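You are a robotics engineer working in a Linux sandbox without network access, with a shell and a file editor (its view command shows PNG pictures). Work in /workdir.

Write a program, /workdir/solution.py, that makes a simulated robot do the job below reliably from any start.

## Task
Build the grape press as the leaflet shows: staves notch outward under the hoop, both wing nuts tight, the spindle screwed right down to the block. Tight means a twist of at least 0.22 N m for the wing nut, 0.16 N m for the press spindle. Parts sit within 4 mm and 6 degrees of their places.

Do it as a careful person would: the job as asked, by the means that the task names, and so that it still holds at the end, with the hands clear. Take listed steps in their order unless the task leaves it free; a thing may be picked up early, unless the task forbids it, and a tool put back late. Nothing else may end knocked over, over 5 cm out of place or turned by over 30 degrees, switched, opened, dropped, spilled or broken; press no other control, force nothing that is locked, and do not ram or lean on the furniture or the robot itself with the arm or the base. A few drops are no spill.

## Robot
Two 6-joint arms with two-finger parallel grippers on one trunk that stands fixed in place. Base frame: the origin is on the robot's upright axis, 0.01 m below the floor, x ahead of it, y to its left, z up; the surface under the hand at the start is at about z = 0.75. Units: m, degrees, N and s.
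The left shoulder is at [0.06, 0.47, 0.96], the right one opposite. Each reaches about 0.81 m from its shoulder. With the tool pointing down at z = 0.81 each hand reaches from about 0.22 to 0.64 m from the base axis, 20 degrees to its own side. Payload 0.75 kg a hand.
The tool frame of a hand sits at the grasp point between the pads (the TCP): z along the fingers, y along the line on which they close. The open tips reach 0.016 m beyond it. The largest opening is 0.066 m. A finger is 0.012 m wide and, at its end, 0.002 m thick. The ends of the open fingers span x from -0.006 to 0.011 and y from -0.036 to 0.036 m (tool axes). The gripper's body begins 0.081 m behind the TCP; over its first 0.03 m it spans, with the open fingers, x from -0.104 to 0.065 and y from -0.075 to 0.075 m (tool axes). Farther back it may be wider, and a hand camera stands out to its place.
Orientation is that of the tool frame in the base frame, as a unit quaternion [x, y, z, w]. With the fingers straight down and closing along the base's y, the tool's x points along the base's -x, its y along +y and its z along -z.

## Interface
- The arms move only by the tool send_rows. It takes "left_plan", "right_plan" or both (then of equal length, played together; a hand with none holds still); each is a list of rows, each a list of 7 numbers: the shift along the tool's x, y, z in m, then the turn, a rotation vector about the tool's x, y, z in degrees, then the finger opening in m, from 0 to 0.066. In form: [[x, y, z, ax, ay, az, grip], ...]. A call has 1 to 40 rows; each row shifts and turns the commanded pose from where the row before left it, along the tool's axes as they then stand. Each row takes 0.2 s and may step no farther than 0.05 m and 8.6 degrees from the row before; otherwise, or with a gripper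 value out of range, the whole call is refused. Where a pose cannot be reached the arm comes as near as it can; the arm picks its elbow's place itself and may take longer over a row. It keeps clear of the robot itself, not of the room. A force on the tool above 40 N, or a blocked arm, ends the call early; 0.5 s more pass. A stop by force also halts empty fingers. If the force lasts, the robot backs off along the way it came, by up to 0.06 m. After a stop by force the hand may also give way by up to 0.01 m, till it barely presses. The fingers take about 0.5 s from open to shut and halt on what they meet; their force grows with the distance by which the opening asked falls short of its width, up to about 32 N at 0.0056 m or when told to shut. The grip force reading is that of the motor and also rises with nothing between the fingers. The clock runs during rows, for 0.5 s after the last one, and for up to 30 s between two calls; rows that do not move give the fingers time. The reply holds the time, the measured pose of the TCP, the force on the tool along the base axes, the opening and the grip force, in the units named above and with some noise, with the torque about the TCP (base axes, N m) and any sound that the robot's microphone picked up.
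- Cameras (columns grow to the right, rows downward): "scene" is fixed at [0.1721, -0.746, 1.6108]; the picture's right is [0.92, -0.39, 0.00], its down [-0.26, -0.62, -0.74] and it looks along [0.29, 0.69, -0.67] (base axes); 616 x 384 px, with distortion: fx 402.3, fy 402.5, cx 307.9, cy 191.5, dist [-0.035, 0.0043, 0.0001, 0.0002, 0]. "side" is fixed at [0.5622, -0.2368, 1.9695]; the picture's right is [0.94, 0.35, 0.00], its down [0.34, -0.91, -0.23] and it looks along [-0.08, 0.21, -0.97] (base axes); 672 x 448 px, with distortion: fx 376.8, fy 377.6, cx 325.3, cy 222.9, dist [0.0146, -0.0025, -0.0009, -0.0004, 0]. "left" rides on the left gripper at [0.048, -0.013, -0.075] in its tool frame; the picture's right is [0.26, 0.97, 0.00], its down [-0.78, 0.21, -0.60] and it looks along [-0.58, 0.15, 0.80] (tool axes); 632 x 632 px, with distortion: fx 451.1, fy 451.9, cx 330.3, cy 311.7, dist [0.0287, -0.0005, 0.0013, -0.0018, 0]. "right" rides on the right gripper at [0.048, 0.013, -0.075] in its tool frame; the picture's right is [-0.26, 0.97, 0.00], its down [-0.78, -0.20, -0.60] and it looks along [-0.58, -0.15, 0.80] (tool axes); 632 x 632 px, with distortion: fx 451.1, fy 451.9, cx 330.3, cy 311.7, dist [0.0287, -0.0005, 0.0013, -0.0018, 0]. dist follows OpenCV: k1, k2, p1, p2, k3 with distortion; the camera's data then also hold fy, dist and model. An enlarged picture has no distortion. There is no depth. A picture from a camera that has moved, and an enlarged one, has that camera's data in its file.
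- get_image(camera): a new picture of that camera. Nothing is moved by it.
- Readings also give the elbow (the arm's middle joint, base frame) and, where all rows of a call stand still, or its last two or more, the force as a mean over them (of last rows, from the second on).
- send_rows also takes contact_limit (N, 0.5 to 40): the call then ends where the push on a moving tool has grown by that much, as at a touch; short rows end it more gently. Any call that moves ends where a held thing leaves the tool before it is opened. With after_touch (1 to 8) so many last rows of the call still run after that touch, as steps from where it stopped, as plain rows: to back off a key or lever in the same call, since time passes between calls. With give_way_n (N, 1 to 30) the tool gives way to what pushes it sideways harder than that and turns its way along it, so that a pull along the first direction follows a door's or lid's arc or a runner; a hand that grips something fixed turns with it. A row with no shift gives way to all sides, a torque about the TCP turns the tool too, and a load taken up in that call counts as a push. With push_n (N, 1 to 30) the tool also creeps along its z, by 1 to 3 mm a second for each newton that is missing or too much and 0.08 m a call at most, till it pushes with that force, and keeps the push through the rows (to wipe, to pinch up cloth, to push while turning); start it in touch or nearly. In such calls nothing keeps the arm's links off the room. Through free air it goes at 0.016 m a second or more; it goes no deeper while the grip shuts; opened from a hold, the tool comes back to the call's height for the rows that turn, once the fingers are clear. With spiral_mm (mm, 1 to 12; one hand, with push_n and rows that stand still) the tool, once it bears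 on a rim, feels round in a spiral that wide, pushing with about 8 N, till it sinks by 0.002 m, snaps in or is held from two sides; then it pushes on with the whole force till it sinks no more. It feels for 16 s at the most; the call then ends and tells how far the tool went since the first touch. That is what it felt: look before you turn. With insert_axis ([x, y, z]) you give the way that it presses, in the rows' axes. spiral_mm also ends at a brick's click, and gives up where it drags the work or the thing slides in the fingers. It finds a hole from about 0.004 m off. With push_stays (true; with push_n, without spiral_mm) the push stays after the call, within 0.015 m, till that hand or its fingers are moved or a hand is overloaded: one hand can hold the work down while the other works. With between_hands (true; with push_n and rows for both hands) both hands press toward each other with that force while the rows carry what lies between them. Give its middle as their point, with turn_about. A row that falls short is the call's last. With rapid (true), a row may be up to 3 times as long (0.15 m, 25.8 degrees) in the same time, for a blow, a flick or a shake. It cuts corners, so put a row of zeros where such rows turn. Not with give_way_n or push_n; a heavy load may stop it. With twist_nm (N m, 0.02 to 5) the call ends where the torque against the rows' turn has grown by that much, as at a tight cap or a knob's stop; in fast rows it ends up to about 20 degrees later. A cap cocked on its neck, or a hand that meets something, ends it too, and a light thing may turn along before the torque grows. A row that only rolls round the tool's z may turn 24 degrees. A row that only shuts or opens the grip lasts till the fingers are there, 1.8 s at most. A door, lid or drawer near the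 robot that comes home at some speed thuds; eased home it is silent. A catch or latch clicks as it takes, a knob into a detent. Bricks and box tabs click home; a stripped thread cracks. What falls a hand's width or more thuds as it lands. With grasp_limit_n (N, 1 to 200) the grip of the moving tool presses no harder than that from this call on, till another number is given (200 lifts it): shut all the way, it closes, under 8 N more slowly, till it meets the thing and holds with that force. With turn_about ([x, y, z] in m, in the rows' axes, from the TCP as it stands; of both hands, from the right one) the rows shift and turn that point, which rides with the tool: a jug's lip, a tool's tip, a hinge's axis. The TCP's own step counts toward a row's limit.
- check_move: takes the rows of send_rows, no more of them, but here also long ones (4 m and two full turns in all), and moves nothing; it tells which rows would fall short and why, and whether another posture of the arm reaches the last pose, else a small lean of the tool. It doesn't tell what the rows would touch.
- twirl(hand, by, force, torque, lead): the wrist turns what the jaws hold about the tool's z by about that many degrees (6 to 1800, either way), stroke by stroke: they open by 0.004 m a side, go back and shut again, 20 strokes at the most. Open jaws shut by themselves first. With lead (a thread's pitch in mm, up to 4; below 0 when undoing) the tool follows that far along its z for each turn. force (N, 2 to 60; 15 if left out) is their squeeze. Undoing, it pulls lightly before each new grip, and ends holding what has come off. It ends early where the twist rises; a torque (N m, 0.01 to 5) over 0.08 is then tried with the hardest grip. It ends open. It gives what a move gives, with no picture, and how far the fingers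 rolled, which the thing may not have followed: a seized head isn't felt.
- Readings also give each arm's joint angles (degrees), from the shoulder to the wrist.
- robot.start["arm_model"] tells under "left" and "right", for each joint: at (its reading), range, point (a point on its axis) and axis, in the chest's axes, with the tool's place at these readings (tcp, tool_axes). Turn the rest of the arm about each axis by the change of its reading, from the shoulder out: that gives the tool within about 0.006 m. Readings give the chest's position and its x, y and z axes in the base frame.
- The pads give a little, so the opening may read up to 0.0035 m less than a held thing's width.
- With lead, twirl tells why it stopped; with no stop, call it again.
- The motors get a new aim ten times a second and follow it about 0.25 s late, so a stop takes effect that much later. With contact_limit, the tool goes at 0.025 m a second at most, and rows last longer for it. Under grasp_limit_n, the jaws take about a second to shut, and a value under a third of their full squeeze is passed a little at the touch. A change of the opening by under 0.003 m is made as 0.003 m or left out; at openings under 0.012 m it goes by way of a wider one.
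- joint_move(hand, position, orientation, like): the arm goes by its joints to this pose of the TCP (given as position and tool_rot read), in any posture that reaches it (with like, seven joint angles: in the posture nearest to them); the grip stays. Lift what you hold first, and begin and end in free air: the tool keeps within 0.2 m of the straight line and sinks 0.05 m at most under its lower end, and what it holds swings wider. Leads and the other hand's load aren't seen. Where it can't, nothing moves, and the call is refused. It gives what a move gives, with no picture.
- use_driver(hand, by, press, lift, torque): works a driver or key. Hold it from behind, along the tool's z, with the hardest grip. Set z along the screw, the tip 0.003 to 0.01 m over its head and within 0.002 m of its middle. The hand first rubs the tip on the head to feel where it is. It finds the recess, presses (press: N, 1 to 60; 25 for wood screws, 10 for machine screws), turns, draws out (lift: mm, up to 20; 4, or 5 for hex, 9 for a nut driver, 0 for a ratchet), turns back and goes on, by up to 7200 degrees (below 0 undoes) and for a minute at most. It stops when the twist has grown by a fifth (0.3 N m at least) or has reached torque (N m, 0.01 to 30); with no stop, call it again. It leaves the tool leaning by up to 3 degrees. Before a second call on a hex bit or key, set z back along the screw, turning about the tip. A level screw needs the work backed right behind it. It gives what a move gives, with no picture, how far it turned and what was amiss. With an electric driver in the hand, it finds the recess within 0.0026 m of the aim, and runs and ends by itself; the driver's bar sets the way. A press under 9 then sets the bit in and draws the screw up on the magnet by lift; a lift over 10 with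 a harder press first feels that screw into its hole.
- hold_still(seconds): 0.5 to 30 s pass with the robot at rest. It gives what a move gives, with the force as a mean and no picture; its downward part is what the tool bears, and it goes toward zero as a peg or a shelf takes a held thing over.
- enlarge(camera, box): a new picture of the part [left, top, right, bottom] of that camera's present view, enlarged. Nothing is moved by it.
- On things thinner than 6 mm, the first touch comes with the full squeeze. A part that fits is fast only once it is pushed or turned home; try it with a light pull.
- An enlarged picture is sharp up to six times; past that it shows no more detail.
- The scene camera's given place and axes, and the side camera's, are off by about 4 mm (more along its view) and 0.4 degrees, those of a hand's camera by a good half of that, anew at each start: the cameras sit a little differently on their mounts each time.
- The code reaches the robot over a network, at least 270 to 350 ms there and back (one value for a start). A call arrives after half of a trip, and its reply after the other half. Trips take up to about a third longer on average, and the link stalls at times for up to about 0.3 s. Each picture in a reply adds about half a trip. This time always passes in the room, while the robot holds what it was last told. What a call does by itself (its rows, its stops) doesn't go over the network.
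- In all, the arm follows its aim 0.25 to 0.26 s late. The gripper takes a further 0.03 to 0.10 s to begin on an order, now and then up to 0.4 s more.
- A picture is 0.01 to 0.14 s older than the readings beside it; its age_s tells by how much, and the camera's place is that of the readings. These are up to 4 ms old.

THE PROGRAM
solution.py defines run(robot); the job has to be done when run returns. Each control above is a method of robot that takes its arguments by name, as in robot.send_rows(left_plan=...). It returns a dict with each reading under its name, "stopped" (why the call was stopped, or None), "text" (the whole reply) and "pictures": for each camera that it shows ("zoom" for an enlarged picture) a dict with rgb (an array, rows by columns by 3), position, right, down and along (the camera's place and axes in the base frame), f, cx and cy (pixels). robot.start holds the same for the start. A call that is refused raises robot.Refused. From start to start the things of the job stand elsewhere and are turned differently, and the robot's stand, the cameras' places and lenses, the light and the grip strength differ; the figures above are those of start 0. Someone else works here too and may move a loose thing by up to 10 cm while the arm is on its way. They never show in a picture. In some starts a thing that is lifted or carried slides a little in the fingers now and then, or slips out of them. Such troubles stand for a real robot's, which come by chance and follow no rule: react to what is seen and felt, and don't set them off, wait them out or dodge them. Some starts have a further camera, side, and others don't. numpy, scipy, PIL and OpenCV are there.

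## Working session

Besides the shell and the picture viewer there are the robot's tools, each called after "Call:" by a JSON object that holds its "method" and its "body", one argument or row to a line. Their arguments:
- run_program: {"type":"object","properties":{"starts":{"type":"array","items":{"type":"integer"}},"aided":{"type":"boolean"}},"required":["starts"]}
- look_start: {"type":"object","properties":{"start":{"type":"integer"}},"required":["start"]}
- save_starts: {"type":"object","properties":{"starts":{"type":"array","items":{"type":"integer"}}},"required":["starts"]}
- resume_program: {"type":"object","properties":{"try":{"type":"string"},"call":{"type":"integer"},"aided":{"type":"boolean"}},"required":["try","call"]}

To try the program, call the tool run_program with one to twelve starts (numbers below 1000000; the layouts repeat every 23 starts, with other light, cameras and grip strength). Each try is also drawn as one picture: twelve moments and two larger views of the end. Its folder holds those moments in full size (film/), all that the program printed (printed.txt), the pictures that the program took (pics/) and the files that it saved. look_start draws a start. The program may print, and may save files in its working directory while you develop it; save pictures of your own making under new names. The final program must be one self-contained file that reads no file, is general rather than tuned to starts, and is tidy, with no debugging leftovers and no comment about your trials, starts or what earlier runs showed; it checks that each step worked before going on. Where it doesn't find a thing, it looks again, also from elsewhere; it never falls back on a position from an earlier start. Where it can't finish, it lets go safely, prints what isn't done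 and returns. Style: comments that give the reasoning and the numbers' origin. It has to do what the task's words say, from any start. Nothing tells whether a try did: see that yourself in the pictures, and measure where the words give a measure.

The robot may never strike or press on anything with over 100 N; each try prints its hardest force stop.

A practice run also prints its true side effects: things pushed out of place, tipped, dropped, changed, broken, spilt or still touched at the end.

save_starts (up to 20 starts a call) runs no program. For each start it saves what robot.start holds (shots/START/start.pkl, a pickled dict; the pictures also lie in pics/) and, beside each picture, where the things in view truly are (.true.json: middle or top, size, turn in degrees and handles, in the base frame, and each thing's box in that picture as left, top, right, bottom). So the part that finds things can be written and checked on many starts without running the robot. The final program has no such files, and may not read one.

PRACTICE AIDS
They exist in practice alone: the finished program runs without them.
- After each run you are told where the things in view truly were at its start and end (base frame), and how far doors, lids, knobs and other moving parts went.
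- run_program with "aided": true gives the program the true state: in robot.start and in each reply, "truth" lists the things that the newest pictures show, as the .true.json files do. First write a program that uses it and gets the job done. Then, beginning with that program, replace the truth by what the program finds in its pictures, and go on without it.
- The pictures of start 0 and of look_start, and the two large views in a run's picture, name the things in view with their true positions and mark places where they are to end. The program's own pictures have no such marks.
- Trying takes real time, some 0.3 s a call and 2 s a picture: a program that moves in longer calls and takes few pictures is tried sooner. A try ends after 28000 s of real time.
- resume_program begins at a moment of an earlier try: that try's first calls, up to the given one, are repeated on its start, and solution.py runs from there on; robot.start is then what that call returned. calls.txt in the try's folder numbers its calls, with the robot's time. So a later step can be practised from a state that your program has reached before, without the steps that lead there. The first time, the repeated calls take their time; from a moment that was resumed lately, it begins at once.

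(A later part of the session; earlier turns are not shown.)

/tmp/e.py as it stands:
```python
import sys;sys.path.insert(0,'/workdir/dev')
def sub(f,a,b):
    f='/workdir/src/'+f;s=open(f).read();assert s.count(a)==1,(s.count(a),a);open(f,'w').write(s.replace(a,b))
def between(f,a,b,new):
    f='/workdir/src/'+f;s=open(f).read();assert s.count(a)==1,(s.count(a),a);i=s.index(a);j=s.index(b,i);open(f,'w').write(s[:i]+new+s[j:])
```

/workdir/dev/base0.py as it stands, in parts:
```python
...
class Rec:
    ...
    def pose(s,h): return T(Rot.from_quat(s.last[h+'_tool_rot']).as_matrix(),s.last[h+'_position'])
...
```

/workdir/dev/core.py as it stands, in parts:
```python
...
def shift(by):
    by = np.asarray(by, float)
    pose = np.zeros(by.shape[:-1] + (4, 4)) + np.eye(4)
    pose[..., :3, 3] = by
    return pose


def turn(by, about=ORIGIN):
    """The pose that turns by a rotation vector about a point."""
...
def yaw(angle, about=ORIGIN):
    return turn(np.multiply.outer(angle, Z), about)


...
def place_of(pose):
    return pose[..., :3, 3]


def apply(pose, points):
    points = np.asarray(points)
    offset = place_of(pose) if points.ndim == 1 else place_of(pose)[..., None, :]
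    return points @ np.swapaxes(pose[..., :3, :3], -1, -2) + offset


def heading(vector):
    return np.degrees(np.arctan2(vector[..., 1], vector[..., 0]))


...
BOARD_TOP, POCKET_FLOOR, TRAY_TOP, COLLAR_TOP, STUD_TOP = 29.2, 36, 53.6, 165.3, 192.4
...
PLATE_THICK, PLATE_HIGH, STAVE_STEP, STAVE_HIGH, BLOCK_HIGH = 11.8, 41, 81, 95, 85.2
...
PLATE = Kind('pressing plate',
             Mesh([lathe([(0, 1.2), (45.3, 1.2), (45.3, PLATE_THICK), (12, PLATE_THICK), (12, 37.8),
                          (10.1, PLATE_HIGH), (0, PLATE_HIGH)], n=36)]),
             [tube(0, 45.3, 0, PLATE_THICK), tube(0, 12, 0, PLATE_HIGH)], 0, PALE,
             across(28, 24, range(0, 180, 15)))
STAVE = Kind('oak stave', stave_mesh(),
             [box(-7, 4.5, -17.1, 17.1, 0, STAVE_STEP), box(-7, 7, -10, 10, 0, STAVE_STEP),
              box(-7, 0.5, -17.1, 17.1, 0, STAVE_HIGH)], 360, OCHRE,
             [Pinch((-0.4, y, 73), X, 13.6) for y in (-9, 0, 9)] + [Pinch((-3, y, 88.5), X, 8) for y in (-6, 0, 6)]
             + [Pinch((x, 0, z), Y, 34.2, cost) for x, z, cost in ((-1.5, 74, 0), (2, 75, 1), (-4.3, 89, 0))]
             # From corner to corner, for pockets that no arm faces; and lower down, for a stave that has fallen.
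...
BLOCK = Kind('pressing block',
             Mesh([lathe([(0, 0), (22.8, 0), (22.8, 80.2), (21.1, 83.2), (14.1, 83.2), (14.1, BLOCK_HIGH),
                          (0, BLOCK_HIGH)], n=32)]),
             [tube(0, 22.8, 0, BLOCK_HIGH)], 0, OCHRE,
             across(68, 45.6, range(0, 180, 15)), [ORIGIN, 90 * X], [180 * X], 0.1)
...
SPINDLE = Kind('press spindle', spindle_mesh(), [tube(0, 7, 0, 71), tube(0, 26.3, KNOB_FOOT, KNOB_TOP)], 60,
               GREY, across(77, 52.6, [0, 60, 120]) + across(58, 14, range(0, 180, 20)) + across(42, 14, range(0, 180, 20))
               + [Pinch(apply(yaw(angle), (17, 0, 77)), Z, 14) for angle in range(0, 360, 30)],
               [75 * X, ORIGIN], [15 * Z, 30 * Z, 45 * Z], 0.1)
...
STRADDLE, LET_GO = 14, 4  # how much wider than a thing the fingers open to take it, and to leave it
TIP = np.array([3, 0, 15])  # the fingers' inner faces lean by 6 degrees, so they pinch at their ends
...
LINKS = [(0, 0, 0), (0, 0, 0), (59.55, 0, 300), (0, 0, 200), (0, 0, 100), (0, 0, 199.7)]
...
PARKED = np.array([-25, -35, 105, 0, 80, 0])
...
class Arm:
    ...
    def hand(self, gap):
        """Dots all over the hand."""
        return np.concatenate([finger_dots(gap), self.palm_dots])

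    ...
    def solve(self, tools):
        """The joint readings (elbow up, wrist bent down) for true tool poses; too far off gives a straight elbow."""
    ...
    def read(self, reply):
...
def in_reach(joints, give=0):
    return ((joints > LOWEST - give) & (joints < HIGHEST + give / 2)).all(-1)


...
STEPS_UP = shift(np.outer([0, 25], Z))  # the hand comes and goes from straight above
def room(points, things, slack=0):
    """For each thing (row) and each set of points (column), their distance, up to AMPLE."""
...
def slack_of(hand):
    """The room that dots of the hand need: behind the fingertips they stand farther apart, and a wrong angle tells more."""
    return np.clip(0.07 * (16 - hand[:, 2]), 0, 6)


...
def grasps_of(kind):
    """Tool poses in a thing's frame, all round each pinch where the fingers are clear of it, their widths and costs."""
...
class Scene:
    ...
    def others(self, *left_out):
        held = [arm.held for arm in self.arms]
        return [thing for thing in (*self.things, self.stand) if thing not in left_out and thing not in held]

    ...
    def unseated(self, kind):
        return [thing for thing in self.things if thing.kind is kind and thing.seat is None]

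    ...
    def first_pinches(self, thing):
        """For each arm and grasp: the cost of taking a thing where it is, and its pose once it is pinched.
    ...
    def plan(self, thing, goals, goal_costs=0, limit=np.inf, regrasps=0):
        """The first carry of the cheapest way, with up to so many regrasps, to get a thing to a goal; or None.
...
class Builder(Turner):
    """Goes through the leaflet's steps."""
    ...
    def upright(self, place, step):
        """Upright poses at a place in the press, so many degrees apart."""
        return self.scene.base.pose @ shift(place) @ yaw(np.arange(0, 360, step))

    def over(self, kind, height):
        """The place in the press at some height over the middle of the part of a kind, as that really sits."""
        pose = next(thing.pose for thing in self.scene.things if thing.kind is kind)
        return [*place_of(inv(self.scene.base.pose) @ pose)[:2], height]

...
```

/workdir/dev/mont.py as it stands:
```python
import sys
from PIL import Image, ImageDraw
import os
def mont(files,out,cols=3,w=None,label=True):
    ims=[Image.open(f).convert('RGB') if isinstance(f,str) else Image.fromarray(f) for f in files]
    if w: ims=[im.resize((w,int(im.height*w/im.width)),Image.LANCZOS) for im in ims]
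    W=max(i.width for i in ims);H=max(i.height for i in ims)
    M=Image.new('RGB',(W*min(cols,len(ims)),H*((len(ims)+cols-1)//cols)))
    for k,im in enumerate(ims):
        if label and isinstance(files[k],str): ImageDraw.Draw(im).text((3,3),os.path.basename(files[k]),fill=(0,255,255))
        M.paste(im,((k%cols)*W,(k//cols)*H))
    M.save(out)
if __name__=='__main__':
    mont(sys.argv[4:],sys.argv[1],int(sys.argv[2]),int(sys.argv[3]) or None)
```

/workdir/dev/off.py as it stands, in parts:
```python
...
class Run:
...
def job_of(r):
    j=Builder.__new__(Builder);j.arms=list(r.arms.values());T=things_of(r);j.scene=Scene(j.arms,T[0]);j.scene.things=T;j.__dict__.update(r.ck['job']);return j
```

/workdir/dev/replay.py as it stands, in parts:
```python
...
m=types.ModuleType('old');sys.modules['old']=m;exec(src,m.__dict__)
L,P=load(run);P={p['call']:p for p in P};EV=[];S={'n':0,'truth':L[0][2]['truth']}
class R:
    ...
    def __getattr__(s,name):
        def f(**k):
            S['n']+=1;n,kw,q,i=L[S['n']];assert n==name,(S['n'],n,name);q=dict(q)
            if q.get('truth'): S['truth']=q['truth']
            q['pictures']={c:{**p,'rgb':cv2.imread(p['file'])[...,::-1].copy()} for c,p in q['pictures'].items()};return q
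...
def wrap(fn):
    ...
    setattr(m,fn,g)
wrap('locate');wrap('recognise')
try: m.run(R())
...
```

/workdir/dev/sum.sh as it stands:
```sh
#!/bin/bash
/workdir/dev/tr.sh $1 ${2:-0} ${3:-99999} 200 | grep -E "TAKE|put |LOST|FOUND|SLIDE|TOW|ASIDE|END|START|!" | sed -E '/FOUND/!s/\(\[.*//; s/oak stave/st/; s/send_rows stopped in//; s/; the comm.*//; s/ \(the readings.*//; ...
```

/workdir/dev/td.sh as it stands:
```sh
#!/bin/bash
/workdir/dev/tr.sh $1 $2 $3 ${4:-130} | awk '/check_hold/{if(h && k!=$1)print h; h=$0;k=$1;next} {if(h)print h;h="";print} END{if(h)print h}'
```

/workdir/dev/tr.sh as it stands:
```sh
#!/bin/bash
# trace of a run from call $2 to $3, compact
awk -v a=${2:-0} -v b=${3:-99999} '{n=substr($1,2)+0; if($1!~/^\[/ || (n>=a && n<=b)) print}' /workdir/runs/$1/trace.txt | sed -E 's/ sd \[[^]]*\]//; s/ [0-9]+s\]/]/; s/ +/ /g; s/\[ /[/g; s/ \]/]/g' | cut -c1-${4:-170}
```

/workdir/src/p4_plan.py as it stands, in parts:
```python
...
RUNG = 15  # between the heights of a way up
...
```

View /tmp/m.png

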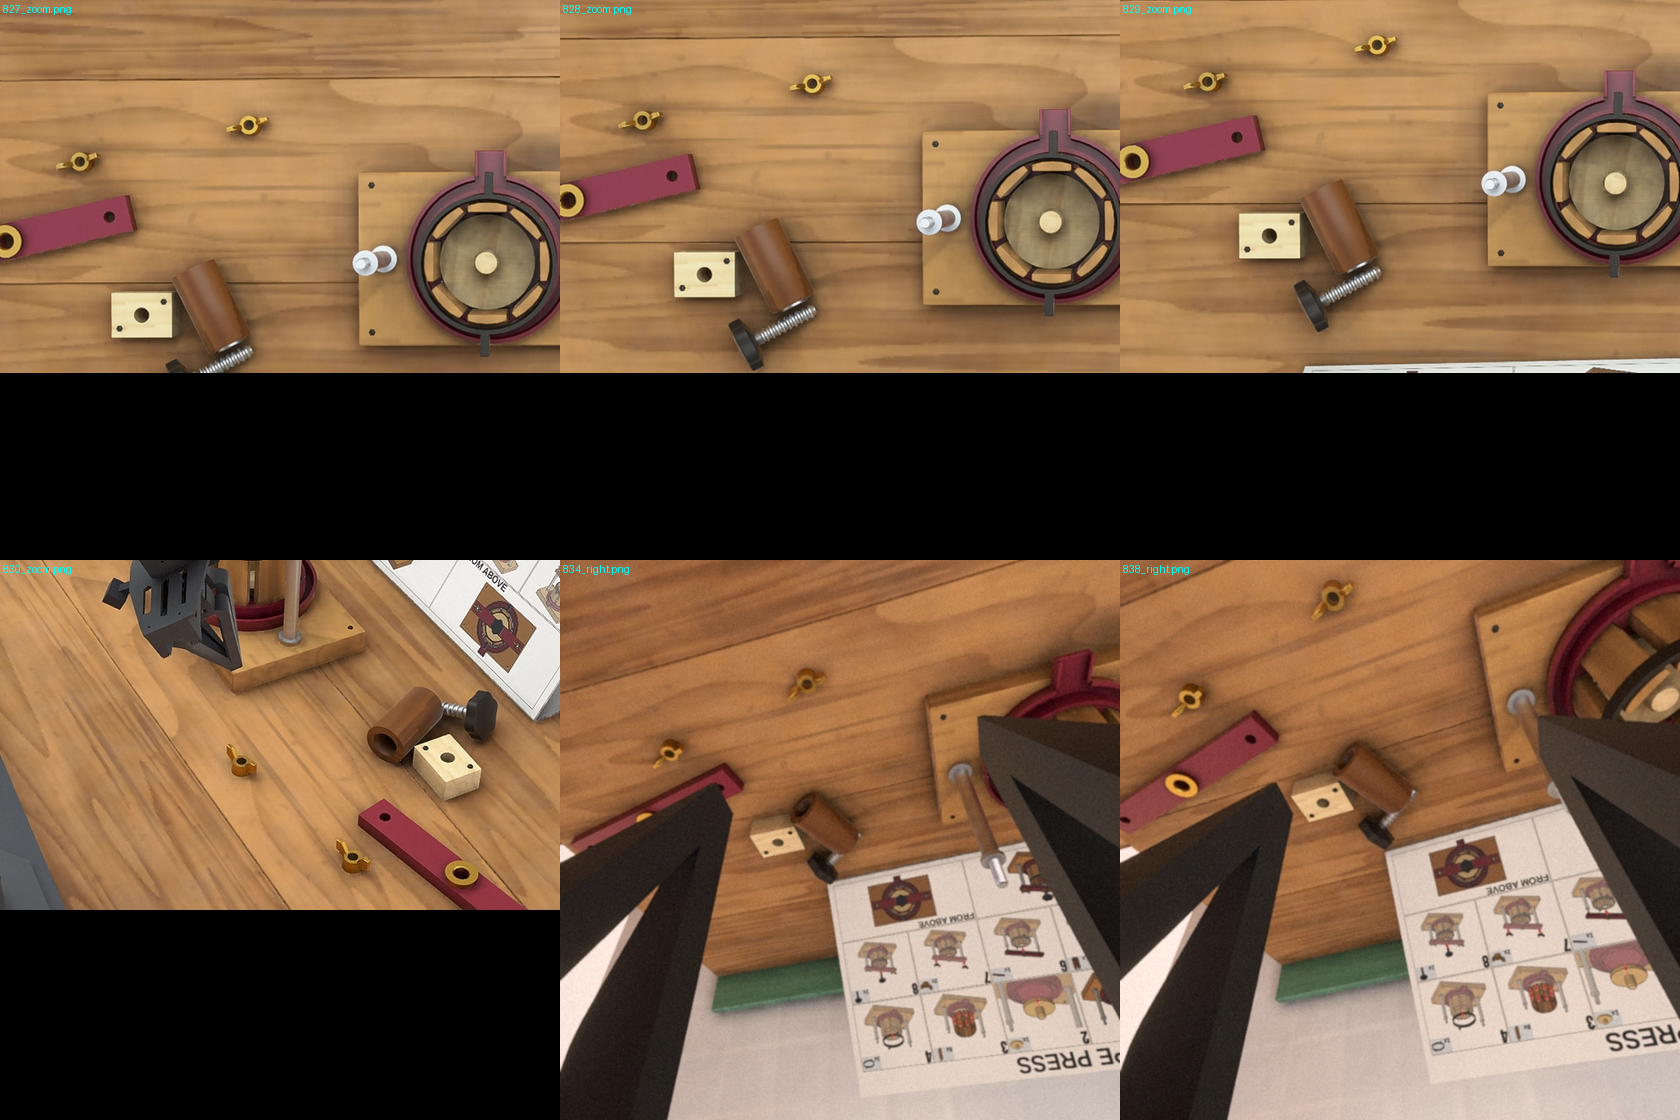

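```bash
cd /workdir; cat > dev/t1.py <<'E'
from off import *
r=Run('038_start41');j=job_of(r);sc=j.scene;P=sc.base.pose
for a in j.arms: a.joints=PARKED+0.
for t in sc.things: print(t.kind.name,place_of(inv(P)@t.pose),round(heading((inv(P)@t.pose)[:3,0])))
b=sc.unseated(BLOCK)[0];b.pose=P@shift([10.3,-295.8,22.1])@yaw(-63.7)@turn(90*X);print(b.middle)
b.pose=P@shift([10.3,-295.8,22.1])@yaw(-63.7)@turn(-90*X);print(b.middle)
sc.things.remove(sc.unseated(SPINDLE)[0])
first,st=sc.first_pinches(b);G,W,D=grasps_of(BLOCK)
print(np.isfinite(first).sum(1))
for k,g in np.argwhere(np.isfinite(first)):
    tool=b.pose@G[g];hand=j.arms[k].hand(W[g]+STRADDLE);pts=apply(STEPS_UP@tool,hand);sl=slack_of(hand)
    R=room(pts,sc.others(b),sl).min(1)
    print(k,g,round(first[k,g],1),tool[:3,2],room(pts,[b],sl/2),(pts[0,:,2]-sl).min()-sc.table,R.min().round(1),sc.others(b)[R.argmin()].kind.name)
goals=j.upright(j.over(PLATE,TRAY_TOP+PLATE_THICK),15)
for n in range(4): c=sc.plan(b,goals,0,np.inf,n);print(n,c and (c.cost,c.arm.name))
E
dev/py t1.py | cut -c1-150
```

```text
press base [0. 0. 0.] 0
leaflet [ 182.71 -107.09    4.22] 1
stave rack [ -0.05 310.07  -0.36] 0
pressing plate [-0.08  0.37 54.08] -122
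press beam [ -18.01 -483.11   -1.04] 13
spindle holder [  55.28 -345.32   -0.99] 0
pressing block [ -29.66 -215.79   -0.57] -6
wing nut [-132.84 -241.38   -0.57] 106
wing nut [ -97.32 -411.13   -0.96] 107
oak stave [-38.33 -39.43  35.55] -136
oak stave [-37.53  38.32  36.35] 136
oak stave [-53.02   0.87  36.5 ] 180
oak stave [55.97 -0.2  35.36] 0
oak stave [40.06 40.05 36.66] 45
oak stave [ 40.1  -38.71  34.62] -44
press spindle [  89.03 -239.96    5.69] 28
oak stave [  0.35 -54.86  35.65] -90
oak stave [-1.13 54.91 35.99] 90
iron hoop [  2.71  -0.11 117.06] 179
[ 538.01 -357.03  769.04]
[ 610.2  -311.78  769.04]
[ 0 33]
1 6 7.5 [ 0.6   0.38 -0.71] [[ 7.   13.57]] 10.44314575050771 0.6 spindle holder
1 7 5.9 [ 0.52  0.32 -0.79] [[ 7.   13.78]] 18.104168846606854 2.7 spindle holder
1 8 3.5 [ 0.42  0.27 -0.87] [[ 7.   14.02]] 18.560769515458787 5.1 spindle holder
1 9 3.2 [ 0.32  0.2  -0.92] [[ 7.  14.3]] 19.077927399161013 7.6 spindle holder
1 10 3.4 [ 0.22  0.14 -0.97] [[ 7.   14.62]] 19.646793782940563 10.1 spindle holder
1 11 6.3 [ 0.11  0.07 -0.99] [[ 7.01 14.96]] 20.257635205251177 11.7 spindle holder
1 85 5.2 [ 0.11  0.07 -0.99] [[ 7.01 14.7 ]] 19.861057260701728 12.3 spindle holder
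1 86 0.2 [ 0.22  0.14 -0.97] [[ 7.   14.34]] 19.260423452424902 10.9 spindle holder
1 87 0.0 [ 0.32  0.2  -0.92] [[ 7.   14.01]] 18.70837558615642 8.9 spindle holder
1 88 0.4 [ 0.42  0.27 -0.87] [[ 7.   13.72]] 18.21435935394493 6.9 spindle holder
1 89 2.1 [ 0.52  0.32 -0.79] [[ 7.   13.48]] 17.78682751049041 4.7 spindle holder
1 90 3.1 [ 0.6   0.38 -0.71] [[ 7.   13.28]] 17.43309524416884 2.8 spindle holder
1 91 1.8 [ 0.67  0.42 -0.61] [[ 7.01 13.12]] 17.159215012129835 2.1 spindle holder
1 92 1.1 [ 0.73  0.46 -0.5 ] [[ 7.01 13.02]] 6.406424965364863 -1.7 spindle holder
1 102 6.0 [ 0.5   0.53 -0.68] [[7.   7.93]] 4.683060347504352 -9.6 spindle holder
1 103 4.9 [ 0.41  0.5  -0.77] [[7.   8.16]] 10.116856395829473 -5.4 spindle holder
1 104 4.0 [ 0.3   0.46 -0.84] [[7.   8.44]] 10.557898774174191 -1.9 spindle holder
1 105 3.4 [ 0.2   0.41 -0.89] [[7.   8.76]] 11.057434930311274 -0.4 spindle holder
1 106 4.2 [ 0.09  0.35 -0.93] [[7.   9.11]] 11.606917662111641 1.5 spindle holder
1 107 14.2 [-0.03  0.29 -0.96] [[7.01 9.5 ]] 12.196945167688682 2.2 spindle holder
1 181 17.5 [-0.03  0.29 -0.96] [[7.01 9.2 ]] 11.821213495189568 4.7 spindle holder
1 182 3.3 [ 0.09  0.35 -0.93] [[7.  8.8]] 11.241045787632629 2.9 spindle holder
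1 183 1.1 [ 0.2   0.41 -0.89] [[7.   8.43]] 10.707808496256234 2.2 spindle holder
1 184 1.1 [ 0.3   0.46 -0.84] [[7.  8.1]] 10.230625458956979 0.9 spindle holder
1 185 1.2 [ 0.41  0.5  -0.77] [[7.   7.82]] 9.81766140980335 -2.4 spindle holder
1 186 1.6 [ 0.5   0.53 -0.68] [[7.   7.59]] 9.4759822781715 -6.1 spindle holder
1 187 1.7 [ 0.59  0.55 -0.59] [[7.01 7.42]] 9.211434288735063 -9.5 spindle holder
1 188 1.8 [ 0.67  0.57 -0.48] [[7.01 7.3 ]] 6.985191808273271 -12.1 spindle holder
1 1092 15.6 [ 0.14 -0.22 -0.97] [[7.02 9.65]] 12.429316637959232 19.5 spindle holder
1 1093 2.8 [ 0.25 -0.15 -0.96] [[7.01 9.2 ]] 11.821213495189568 18.8 spindle holder
1 1094 1.3 [ 0.35 -0.07 -0.93] [[7.  8.8]] 11.241045787632629 18.0 spindle holder
1 1095 1.1 [ 0.45  0.   -0.89] [[7.   8.43]] 10.707808496256234 17.0 spindle holder
1 1096 2.6 [ 0.54  0.08 -0.84] [[7.  8.1]] 10.230625458956979 15.7 spindle holder
0 None
1 None
2 None
3 None
```

```bash
cd /workdir; dev/sum.sh 038_start26 | cut -c1-200 | tail -22; ls runs/038_start26 | grep '^ck_' | tr '\n' ' '
```

```text
[1068] ! send_rows right hand out of reach, approached as far as the arm can: row 7 (row 7: joint 2 at its end (1 is at the should
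[1069] ! send_rows the right forearm leant on something, up to 31 N | hardest press of base, trunk or arm so far: 46 N
[1070] ! send_rows hardest press of base, trunk or arm so far: 46 N
[1071] ! send_rows hardest press of base, trunk or arm so far: 46 N
[1072] ! send_rows hardest press of base, trunk or arm so far: 46 N
[1073] ! send_rows hardest press of base, trunk or arm so far: 46 N
[1074] ! send_rows hardest press of base, trunk or arm so far: 46 N
[1075] ! send_rows hardest press of base, trunk or arm so far: 46 N
[1076] ! send_rows hardest press of base, trunk or arm so far: 46 N
[1076] SLIDE 8 3.96 3.63
[1077] ! send_rows hardest press of base, trunk or arm so far: 46 N
[1077] LOST iron hoop [162. 365.8 103. 8. 50.7] ['fetch', 'take', 'travel', 'follow', 'send']
[1078] ! send_rows hardest press of base, trunk or arm so far: 46 N
[1079] ! joint_move hardest press of base, trunk or arm so far: 46 N
[1086] ! send_rows hardest press of base, trunk or arm so far: 46 N
[1088] ! send_rows hardest press of base, trunk or arm so far: 46 N
[1090] ! send_rows hardest press of base, trunk or arm so far: 46 N
[1091] ! send_rows hardest press of base, trunk or arm so far: 46 N
[1092] FOUND iron hoop [208.1 319. 0.3 0.9 81.1] ([0.70, 0.00, 0.75], -13.0, 0, [0.74, 0.75])
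[1093] ! send_rows hardest press of base, trunk or arm so far: 46 N
[1094] ! joint_move hardest press of base, trunk or arm so far: 46 N
[1094] END real 2360 cpu 322
ck_101.pkl ck_132.pkl ck_169.pkl ck_207.pkl ck_246.pkl ck_282.pkl ck_322.pkl ck_373.pkl ck_443.pkl ck_508.pkl 
```

```bash
cd /workdir; dev/td.sh 038_start26 508 640 230 | grep -v "send_rows hardest\|joint_move hardest" | cut -c1-230 | head -40;  cat > dev/t1.py <<'E'
from off import *
r=Run('038_start26');j=job_of(r);sc=j.scene;P=sc.base.pose;print(P)
for t in sc.things: print(t.kind.name,place_of(t.pose),place_of(inv(P)@t.pose),round(heading((inv(P)@t.pose)[:3,0]))) if t.kind is not STAVE else 0
print([(p['call'],p['cam']) for p in r.P if 505<p['call']<570])
E
dev/py t1.py; rm -f /tmp/m.png; python3 -c "
import cv2,glob
f=sorted(glob.glob('/workdir/runs/038_start26/film/*'));print(f);a=cv2.imread(f[-1]);b=cv2.imread('/workdir/runs/038_start26/pics/000_side.png');print(a.shape)
import numpy as np
cv2.imwrite('/tmp/m.png',np.hstack([cv2.resize(a,(900,600)),cv2.resize(b,(900,600))]))"
```

```text
[508] LEFT [-54.3 0.8 35.1 0.5 179.5]
[508] CKPT oak stave real 1349 cpu 236
[512] inspected iron hoop [207. 318. 0.7 0.4 80.9]
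[512] TAKE iron hoop right 7.8 swivel -40 [-73. 0. 7.] tilt 53 cost 32.1 final True at [207. 318. 0.7 0.4 80.9] ([0.702, 0.004, 0.751], -13.0, 0, [0.744, 0.758])
[513] ! send_rows the right forearm leant on something, up to 12 N
[514] ! send_rows the right forearm leant on something, up to 20 N
[515] ! send_rows the right forearm leant on something, up to 29 N
[516] ! send_rows the right forearm leant on something, up to 32 N | hardest press of base, trunk or arm so far: 32 N
[517] ! send_rows the right forearm leant on something, up to 34 N | hardest press of base, trunk or arm so far: 34 N
[518] ! send_rows the right forearm leant on something, up to 34 N | hardest press of base, trunk or arm so far: 34 N
[519] ! send_rows the right forearm leant on something, up to 27 N | hardest press of base, trunk or arm so far: 34 N
[520] ! send_rows the right forearm leant on something, up to 27 N | hardest press of base, trunk or arm so far: 34 N
[521] ! send_rows the right forearm leant on something, up to 29 N | hardest press of base, trunk or arm so far: 34 N
[521] settle False 8 [5.7 0.7 22. 0.8 -1.4 -0.3] q [31.2 64.1 47.3 15.8 14.8 -19.8]
[522] check_place sup 0.69 n 357 [0.1 -0.3 -0.6 0. 0.2 0.]
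[523] ! send_rows the right forearm leant on something, up to 37 N | hardest press of base, trunk or arm so far: 34 N | stopped in row 7 (right hand): the arm was blocked (forearm on something outside); the commanded pose is now t
[524] ! send_rows the right forearm leant on something, up to 34 N | hardest press of base, trunk or arm so far: 34 N
[525] ! send_rows the right forearm leant on something, up to 40 N | hardest press of base, trunk or arm so far: 39 N | stopped in row 8 (right hand): the arm was blocked (forearm on something outside); the commanded pose is now t
[526] ! send_rows the right forearm leant on something, up to 36 N | hardest press of base, trunk or arm so far: 39 N | stopped in row 8 (right hand): the force on the tool passed its limit at 40 N (the readings are from after the
[527] ! send_rows the right forearm leant on something, up to 38 N | hardest press of base, trunk or arm so far: 39 N
[528] ! send_rows the right forearm leant on something, up to 41 N | hardest press of base, trunk or arm so far: 41 N | stopped in row 3 (right hand): the arm was blocked (forearm on something outside); the commanded pose is now t
[529] ! send_rows the right forearm leant on something, up to 43 N | hardest press of base, trunk or arm so far: 43 N | stopped in row 7 (right hand): the arm was blocked (forearm on something outside); the commanded pose is now t
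[530] ! send_rows the right forearm leant on something, up to 38 N | hardest press of base, trunk or arm so far: 43 N | stopped in row 8 (right hand): the force on the tool passed its limit at 40 N (the readings are from after the
[530] settle False 8 [13. 6.5 57.8 2.5 -3.7 -0.1] q [31.2 65.2 45.1 19.3 13.5 -23.2]
[531] check_place sup 0.67 n 286 [1.6 0.7 -0.1 0.2 0.2 1.2]
[532] ! send_rows right hand out of reach, approached as far as the arm can: row 7 (row 7: joint 2 at its end (1 is at the shoulder); short by 0.007 m and 1.0 degrees) | the right forearm leant on something, up to 31 N | hardest p
[533] ! send_rows right hand out of reach, approached as far as the arm can: row 7 (row 7: joint 2 at its end (1 is at the shoulder); short by 0.006 m and 0.0 degrees) | the right forearm leant on something, up to 32 N | hardest p
[534] ! send_rows the right forearm leant on something, up to 39 N | hardest press of base, trunk or arm so far: 43 N | stopped in row 9 (right hand): the force on the tool passed its limit at 40 N (the readings are from after the
[535] ! send_rows right hand out of reach, approached as far as the arm can: row 7 (row 7: joint 2 at its end (1 is at the shoulder); short by 0.005 m and 0.0 degrees) | the right forearm leant on something, up to 30 N | hardest p
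[536] ! send_rows right hand out of reach, approached as far as the arm can: row 7 (row 7: joint 2 at its end (1 is at the shoulder); short by 0.007 m and 1.0 degrees) | the right forearm leant on something, up to 34 N | hardest p
[537] ! send_rows the right forearm leant on something, up to 36 N | hardest press of base, trunk or arm so far: 43 N | stopped in row 9 (right hand): the force on the tool passed its limit at 40 N (the readings are from after the
[538] ! send_rows right hand out of reach, approached as far as the arm can: row 7 (row 7: joint 2 at its end (1 is at the shoulder); short by 0.005 m and 0.0 degrees) | the right forearm leant on something, up to 32 N | hardest p
[539] ! send_rows the right forearm leant on something, up to 36 N | hardest press of base, trunk or arm so far: 43 N
[539] settle False 8 [9.6 7.3 55.2 2.1 -3.6 0.3] q [30.8 65.8 44.1 24. 14.7 -28.9]
[540] ! send_rows the right forearm leant on something, up to 30 N | hardest press of base, trunk or arm so far: 43 N
[540] grip 0 gap 0.0
[540] SLIDE 7 3.934859741431299 3.6887857153692787
[541] ! send_rows the right forearm leant on something, up to 32 N | hardest press of base, trunk or arm so far: 43 N
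[541] LOST iron hoop [156.6 357.2 18.5 1.3 50.3] ['fetch', 'take', 'travel', 'follow', 'send']
[556] searched True MB 618
[[   1.      0.07    0.    477.24]
 [  -0.07    1.      0.   -304.93]
 [   0.      0.      1.    746.  ]
 [   0.      0.      0.      1.  ]]
press base [ 477.24 -304.93  746.  ] [0. 0. 0.] 0
leaflet [ 699.42 -320.81  750.18] [222.75  -0.15   4.18] 0
stave rack [499.27   4.59 745.67] [  0.12 310.3   -0.33] -180
iron hoop [706.99  -1.6  746.44] [207.75 318.8    0.44] 81
pressing plate [ 477.39 -304.09  800.2 ] [ 0.09  0.85 54.2 ] -16
press beam [ 681.01 -713.    746.09] [ 232.08 -392.66    0.09] 169
spindle holder [ 507.78 -653.19  744.97] [  55.06 -345.23   -1.02] 0
pressing block [ 589.33 -510.22  745.98] [ 126.31 -196.86   -0.02] 15
wing nut [ 350.19 -475.27  745.91] [-114.71 -178.89   -0.09] 134
wing nut [ 273.61 -759.66  746.16] [-171.   -467.98    0.16] -7
press spindle [ 545.85 -623.88  751.02] [  90.97 -313.31    5.02] 1
[(506, 'right'), (507, 'side'), (508, 'scene'), (510, 'right'), (511, 'side'), (512, 'scene'), (522, 'right'), (531, 'right'), (544, 'side'), (545, 'side'), (546, 'side'), (547, 'scene'), (548, 'scene'), (549, 'scene'), (551, 'left'), (553, 'left'), (556, 'left'), (560, 'right'), (561, 'side'), (562, 'scene')]
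['/workdir/runs/038_start26/film/00_0s.png', '/workdir/runs/038_start26/film/01_55s.png', '/workdir/runs/038_start26/film/02_116s.png', '/workdir/runs/038_start26/film/03_175s.png', '/workdir/runs/038_start26/film/04_338s.png', '/workdir/runs/038_start26/film/05_527s.png', '/workdir/runs/038_start26/film/06_812s.png', '/workdir/runs/038_start26/film/07_1063s.png', '/workdir/runs/038_start26/film/08_1311s.png', '/workdir/runs/038_start26/film/09_1533s.png', '/workdir/runs/038_start26/film/10_1887s.png', '/workdir/runs/038_start26/film/11_2246s.png']
(400, 640, 3)
```

View /tmp/m.png

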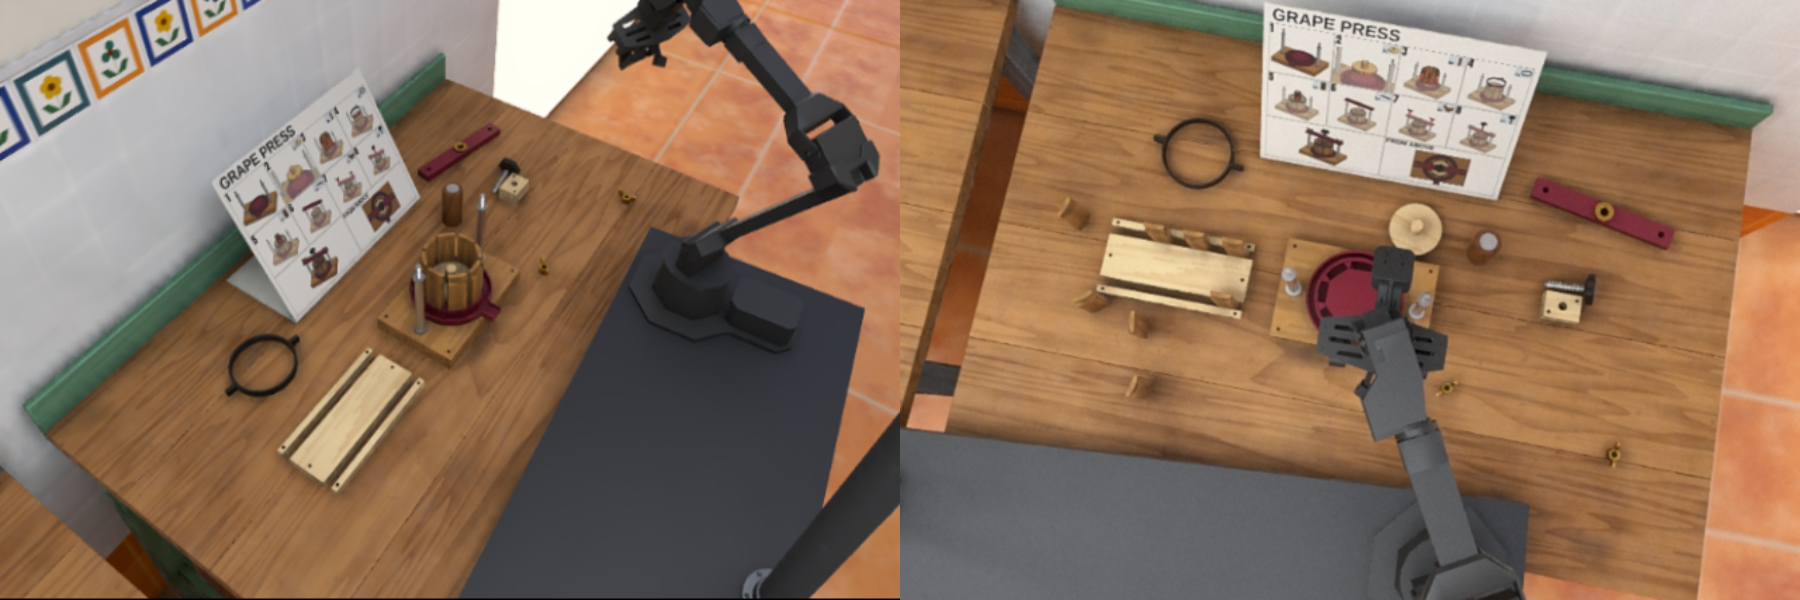

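```bash
cd /workdir; cat > /tmp/ed1.py <<'E'
exec(open('/tmp/e.py').read())
# --- lean back while hovering
between('p4_plan.py','def way_up(','# One carry','''def raised(arm, tool, foot, heights):
    """Tool poses that have a point of the tool, the foot of what it holds, so much higher.

    Where the elbow would have to straighten, the tool leans back about that point: a degree gains some 4 mm.
    """
    wrist, shoulder = apply(tool, np.negative(LINKS[5])), arm.shoulder + arm.faults[:3]
    leans = turn(np.outer(np.arange(0, 25, 0.25), apply(yaw(heading(wrist - shoulder)), -Y)), apply(tool, foot))
    rises = np.multiply.outer(heights, Z)
    stretch = norm(apply(leans, wrist) + rises[..., None, :] - shoulder, axis=-1)
    return shift(rises) @ leans[np.maximum(stretch, max(587, norm(wrist - shoulder) + 1)).argmin(-1)] @ tool


def way_up(arm, tool, foot=TIP):
    """Joint readings that raise the tool rung by rung. High up, where leaning no longer helps, the shoulder lifts on."""
    joints = arm.solve(raised(arm, tool, foot, np.arange(20) * RUNG))
    last = int(np.cumprod((in_reach(joints, 8) & (joints[:, 2] > min(joints[0, 2], 39) - 2))[1:]).sum())
    joints[last:] = joints[last]
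    joints[last:, 1] -= np.arange(20 - last) * np.degrees(RUNG / norm(place_of(tool) - arm.shoulder))
    return joints


''')
E
python3 /tmp/ed1.py; sleep 420; cat /tmp/r0 /tmp/r1; ls runs/038*/events.pkl
```

```text
diverged (132, 'get_image', 'send_rows')
038_start34 132 1747 5
diverged (735, 'get_image', 'send_rows')
038_start41 735 816 110
diverged (319, 'get_image', 'send_rows')
038_start38 319 994 40
diverged (944, 'get_image', 'send_rows')
038_start25 944 1474 146
runs/038_start25/events.pkl
runs/038_start34/events.pkl
runs/038_start38/events.pkl
runs/038_start41/events.pkl
```

```bash
cd /workdir; pkill -f replay.py; sleep 1; pkill -f replay.py; sleep 1; pkill -f replay.py; python3 - <<'E'
s=open('dev/replay.py').read()
s=s.replace("""            S['n']+=1;n,kw,q,i=L[S['n']];assert""","""            if name=='send_rows' and L[S['n']+1][0]!=name and S.setdefault('x',0)<12: S['x']+=1;return S['last']
            while name!='send_rows' and L[S['n']+1][0]=='send_rows':
                S['n']+=1;[a.read(L[S['n']][2]) for a in S['job'].arms if a.name+'_plan' in L[S['n']][1]]
            S['x']=0
            if name=='send_rows': S['last']=L[S['n']+1][2]
            S['n']+=1;n,kw,q,i=L[S['n']];assert""")
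s=s.replace("wrap('locate');","bi=m.Builder.look_around\nm.Builder.look_around=lambda s:(S.update(job=s),bi(s))\nwrap('locate');")
open('dev/replay.py','w').write(s)
E
(dev/py replay.py 038_start34 > /tmp/r0 2>&1 &) ; (dev/py replay.py 038_start38 > /tmp/r1 2>&1; dev/py replay.py 038_start2 >> /tmp/r1 2>&1 ) & 
for s in 3 2 25 26 34 38 41; do echo == $s; grep -E "TAKE|check_hold|LOST" runs/038_start$s/trace.txt | python3 -c "
import sys,re
import numpy as np
kind='';first=0;best={}
for l in sys.stdin:
    c=int(l[1:].split()[0])
    if 'TAKE' in l: kind=' '.join(l.split()[4:7]);first=1
    elif 'check_hold' in l:
        v=np.array(re.findall(r'n \d+ \[(.*?)\]',l)[0].split(),float);s=float(l.split()[4]);n=int(l.split()[6])
        if c not in best: best[c]=[kind,first,s,n,v,s,n];first=0
        elif s>best[c][2]+.08: best[c][2:5]=s,n,v
for c,b in best.items():
    if np.linalg.norm(b[4][:3])>2.5 or np.linalg.norm(b[4][3:])>5: print(c,*b)
"; done 2>&1 | cut -c1-130
```

```text
== 3
241 stave right 13.6 1 0.74 230 [-6.   1.1  6.4 -0.3  0.2 -3.3] 0.19 257
305 stave right 8.0 1 0.69 154 [-6.5  0.2  6.5 -1.2 -0.3 -4.6] 0.47 206
348 stave left 13.6 0 0.6 379 [-1.7 -0.6  2.4 -2.6  3.  -1.4] 0.6 379
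423 stave left 8.0 0 0.52 283 [ 2.3  0.9 -2.1  1.  -2.6  0.5] 0.52 283
867 nut right 19.4 0 0.59 256 [ 1.3  0.1  0.   5.2 -1.6  4.6] 0.46 271
== 2
180 stave right 34.2 1 0.65 203 [ 0.5  1.2 -0.3  0.4  6.9  0.1] 0.65 203
186 stave right 34.2 0 0.62 365 [-1.5  0.5 -0.  -0.6 -6.9 -0.4] 0.43 320
== 25
568 hoop left 4.1 1 0.76 162 [-1.   1.9  3.4 -1.6  1.2  3.2] 0.07 143
693 block right 45.6 0 0.76 562 [ 4.9 -0.   4.4 -2.2 -2.9 -2.5] 0.43 554
1140 nut left 19.4 0 0.67 215 [-0.4  0.2  2.9  0.2 -0.   0.7] 0.67 215
== 26
226 stave right 8.0 0 0.51 348 [-1.9 -0.9  1.8  1.2  2.1  1.7] 0.51 348
259 stave right 34.2 1 0.68 193 [-1.4  0.1  1.9 -2.8  4.3 -1.7] 0.59 195
264 stave right 34.2 0 0.6 540 [ 2.4  0.7  1.5  2.1 -4.6  1.5] 0.42 536
340 stave right 34.2 0 0.61 294 [-0.8 -0.3  3.1 -0.1  5.1  0.1] 0.51 285
488 stave right 8.0 0 0.59 375 [ 3.7  0.4 -3.1 -0.9 -4.5 -1.2] 0.43 376
== 34
340 stave left 13.6 1 0.84 139 [ 5.7 -2.7  0.2  0.5  7.   2.4] 0.26 146
528 stave left 34.2 0 0.62 335 [ 2.4  0.1  3.3 -0.1  2.3 -0.7] 0.62 335
608 stave left 13.6 1 0.76 199 [-1.9  1.   3.6 -3.9  0.2 -1. ] 0.6 200
652 stave left 13.6 0 0.8 206 [ 6.6 -0.5 -3.6  4.3  1.6  0.7] 0.53 200
766 stave right 34.2 1 0.71 145 [-1.9 -1.6 -0.9  1.5 -0.4 -0.7] 0.05 143
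780 stave right 34.2 0 0.64 145 [-1.5  0.2 -3.6 -1.5  0.2  0.8] 0.2 146
932 stave right 34.2 0 0.78 171 [ 2.9  0.7 -3.4 -4.1  0.1  2.7] 0.69 137
1361 stave right 34.2 0 0.38 263 [-6.5  0.1 -6.5  3.  12.9 -0. ] 0.2 302
1629 stave right 34.2 0 0.75 188 [3.5 0.1 3.6 0.2 1.7 0.9] 0.49 187
== 38
182 stave left 34.2 0 0.63 341 [ 1.3  0.1  2.5 -1.2 -2.5 -0.9] 0.42 347
257 stave left 8.0 1 0.52 192 [ 2.   0.2 11.3  5.5  6.2 -2. ] 0.15 174
550 stave right 34.2 1 0.62 205 [-11.5  -0.7   6.1   2.   -1.1  -2.5] 0.09 176
558 stave right 34.2 0 0.53 177 [10.   0.  -3.7 -0.8  2.   0.6] 0.41 192
752 stave right 34.2 1 0.62 83 [-3.  -1.5 10.9 -0.4 21.9  1.3] 0.46 138
755 stave right 34.2 0 0.71 155 [-1.8 -0.2  3.3 -0.4  1.9  0.2] 0.52 155
825 stave right 34.2 0 0.47 86 [-4.3 -1.9 15.2  1.8 24.   1.3] 0.35 145
916 stave right 34.2 1 0.73 162 [-3.1 -0.3 11.5 -0.6 24.7 -3.7] 0.48 144
920 stave right 34.2 0 0.5 146 [  5.4  -0.   -4.9   2.1 -25.4   1.7] 0.37 88
== 41
656 stave left 34.2 0 0.62 199 [ 1.   0.1 -2.3 -0.4 -4.  -0.2] 0.62 199
799 spindle right 14.0 1 0.71 650 [-1.2 -0.8  0.8  4.7  2.6 -0.9] 0.33 636
```

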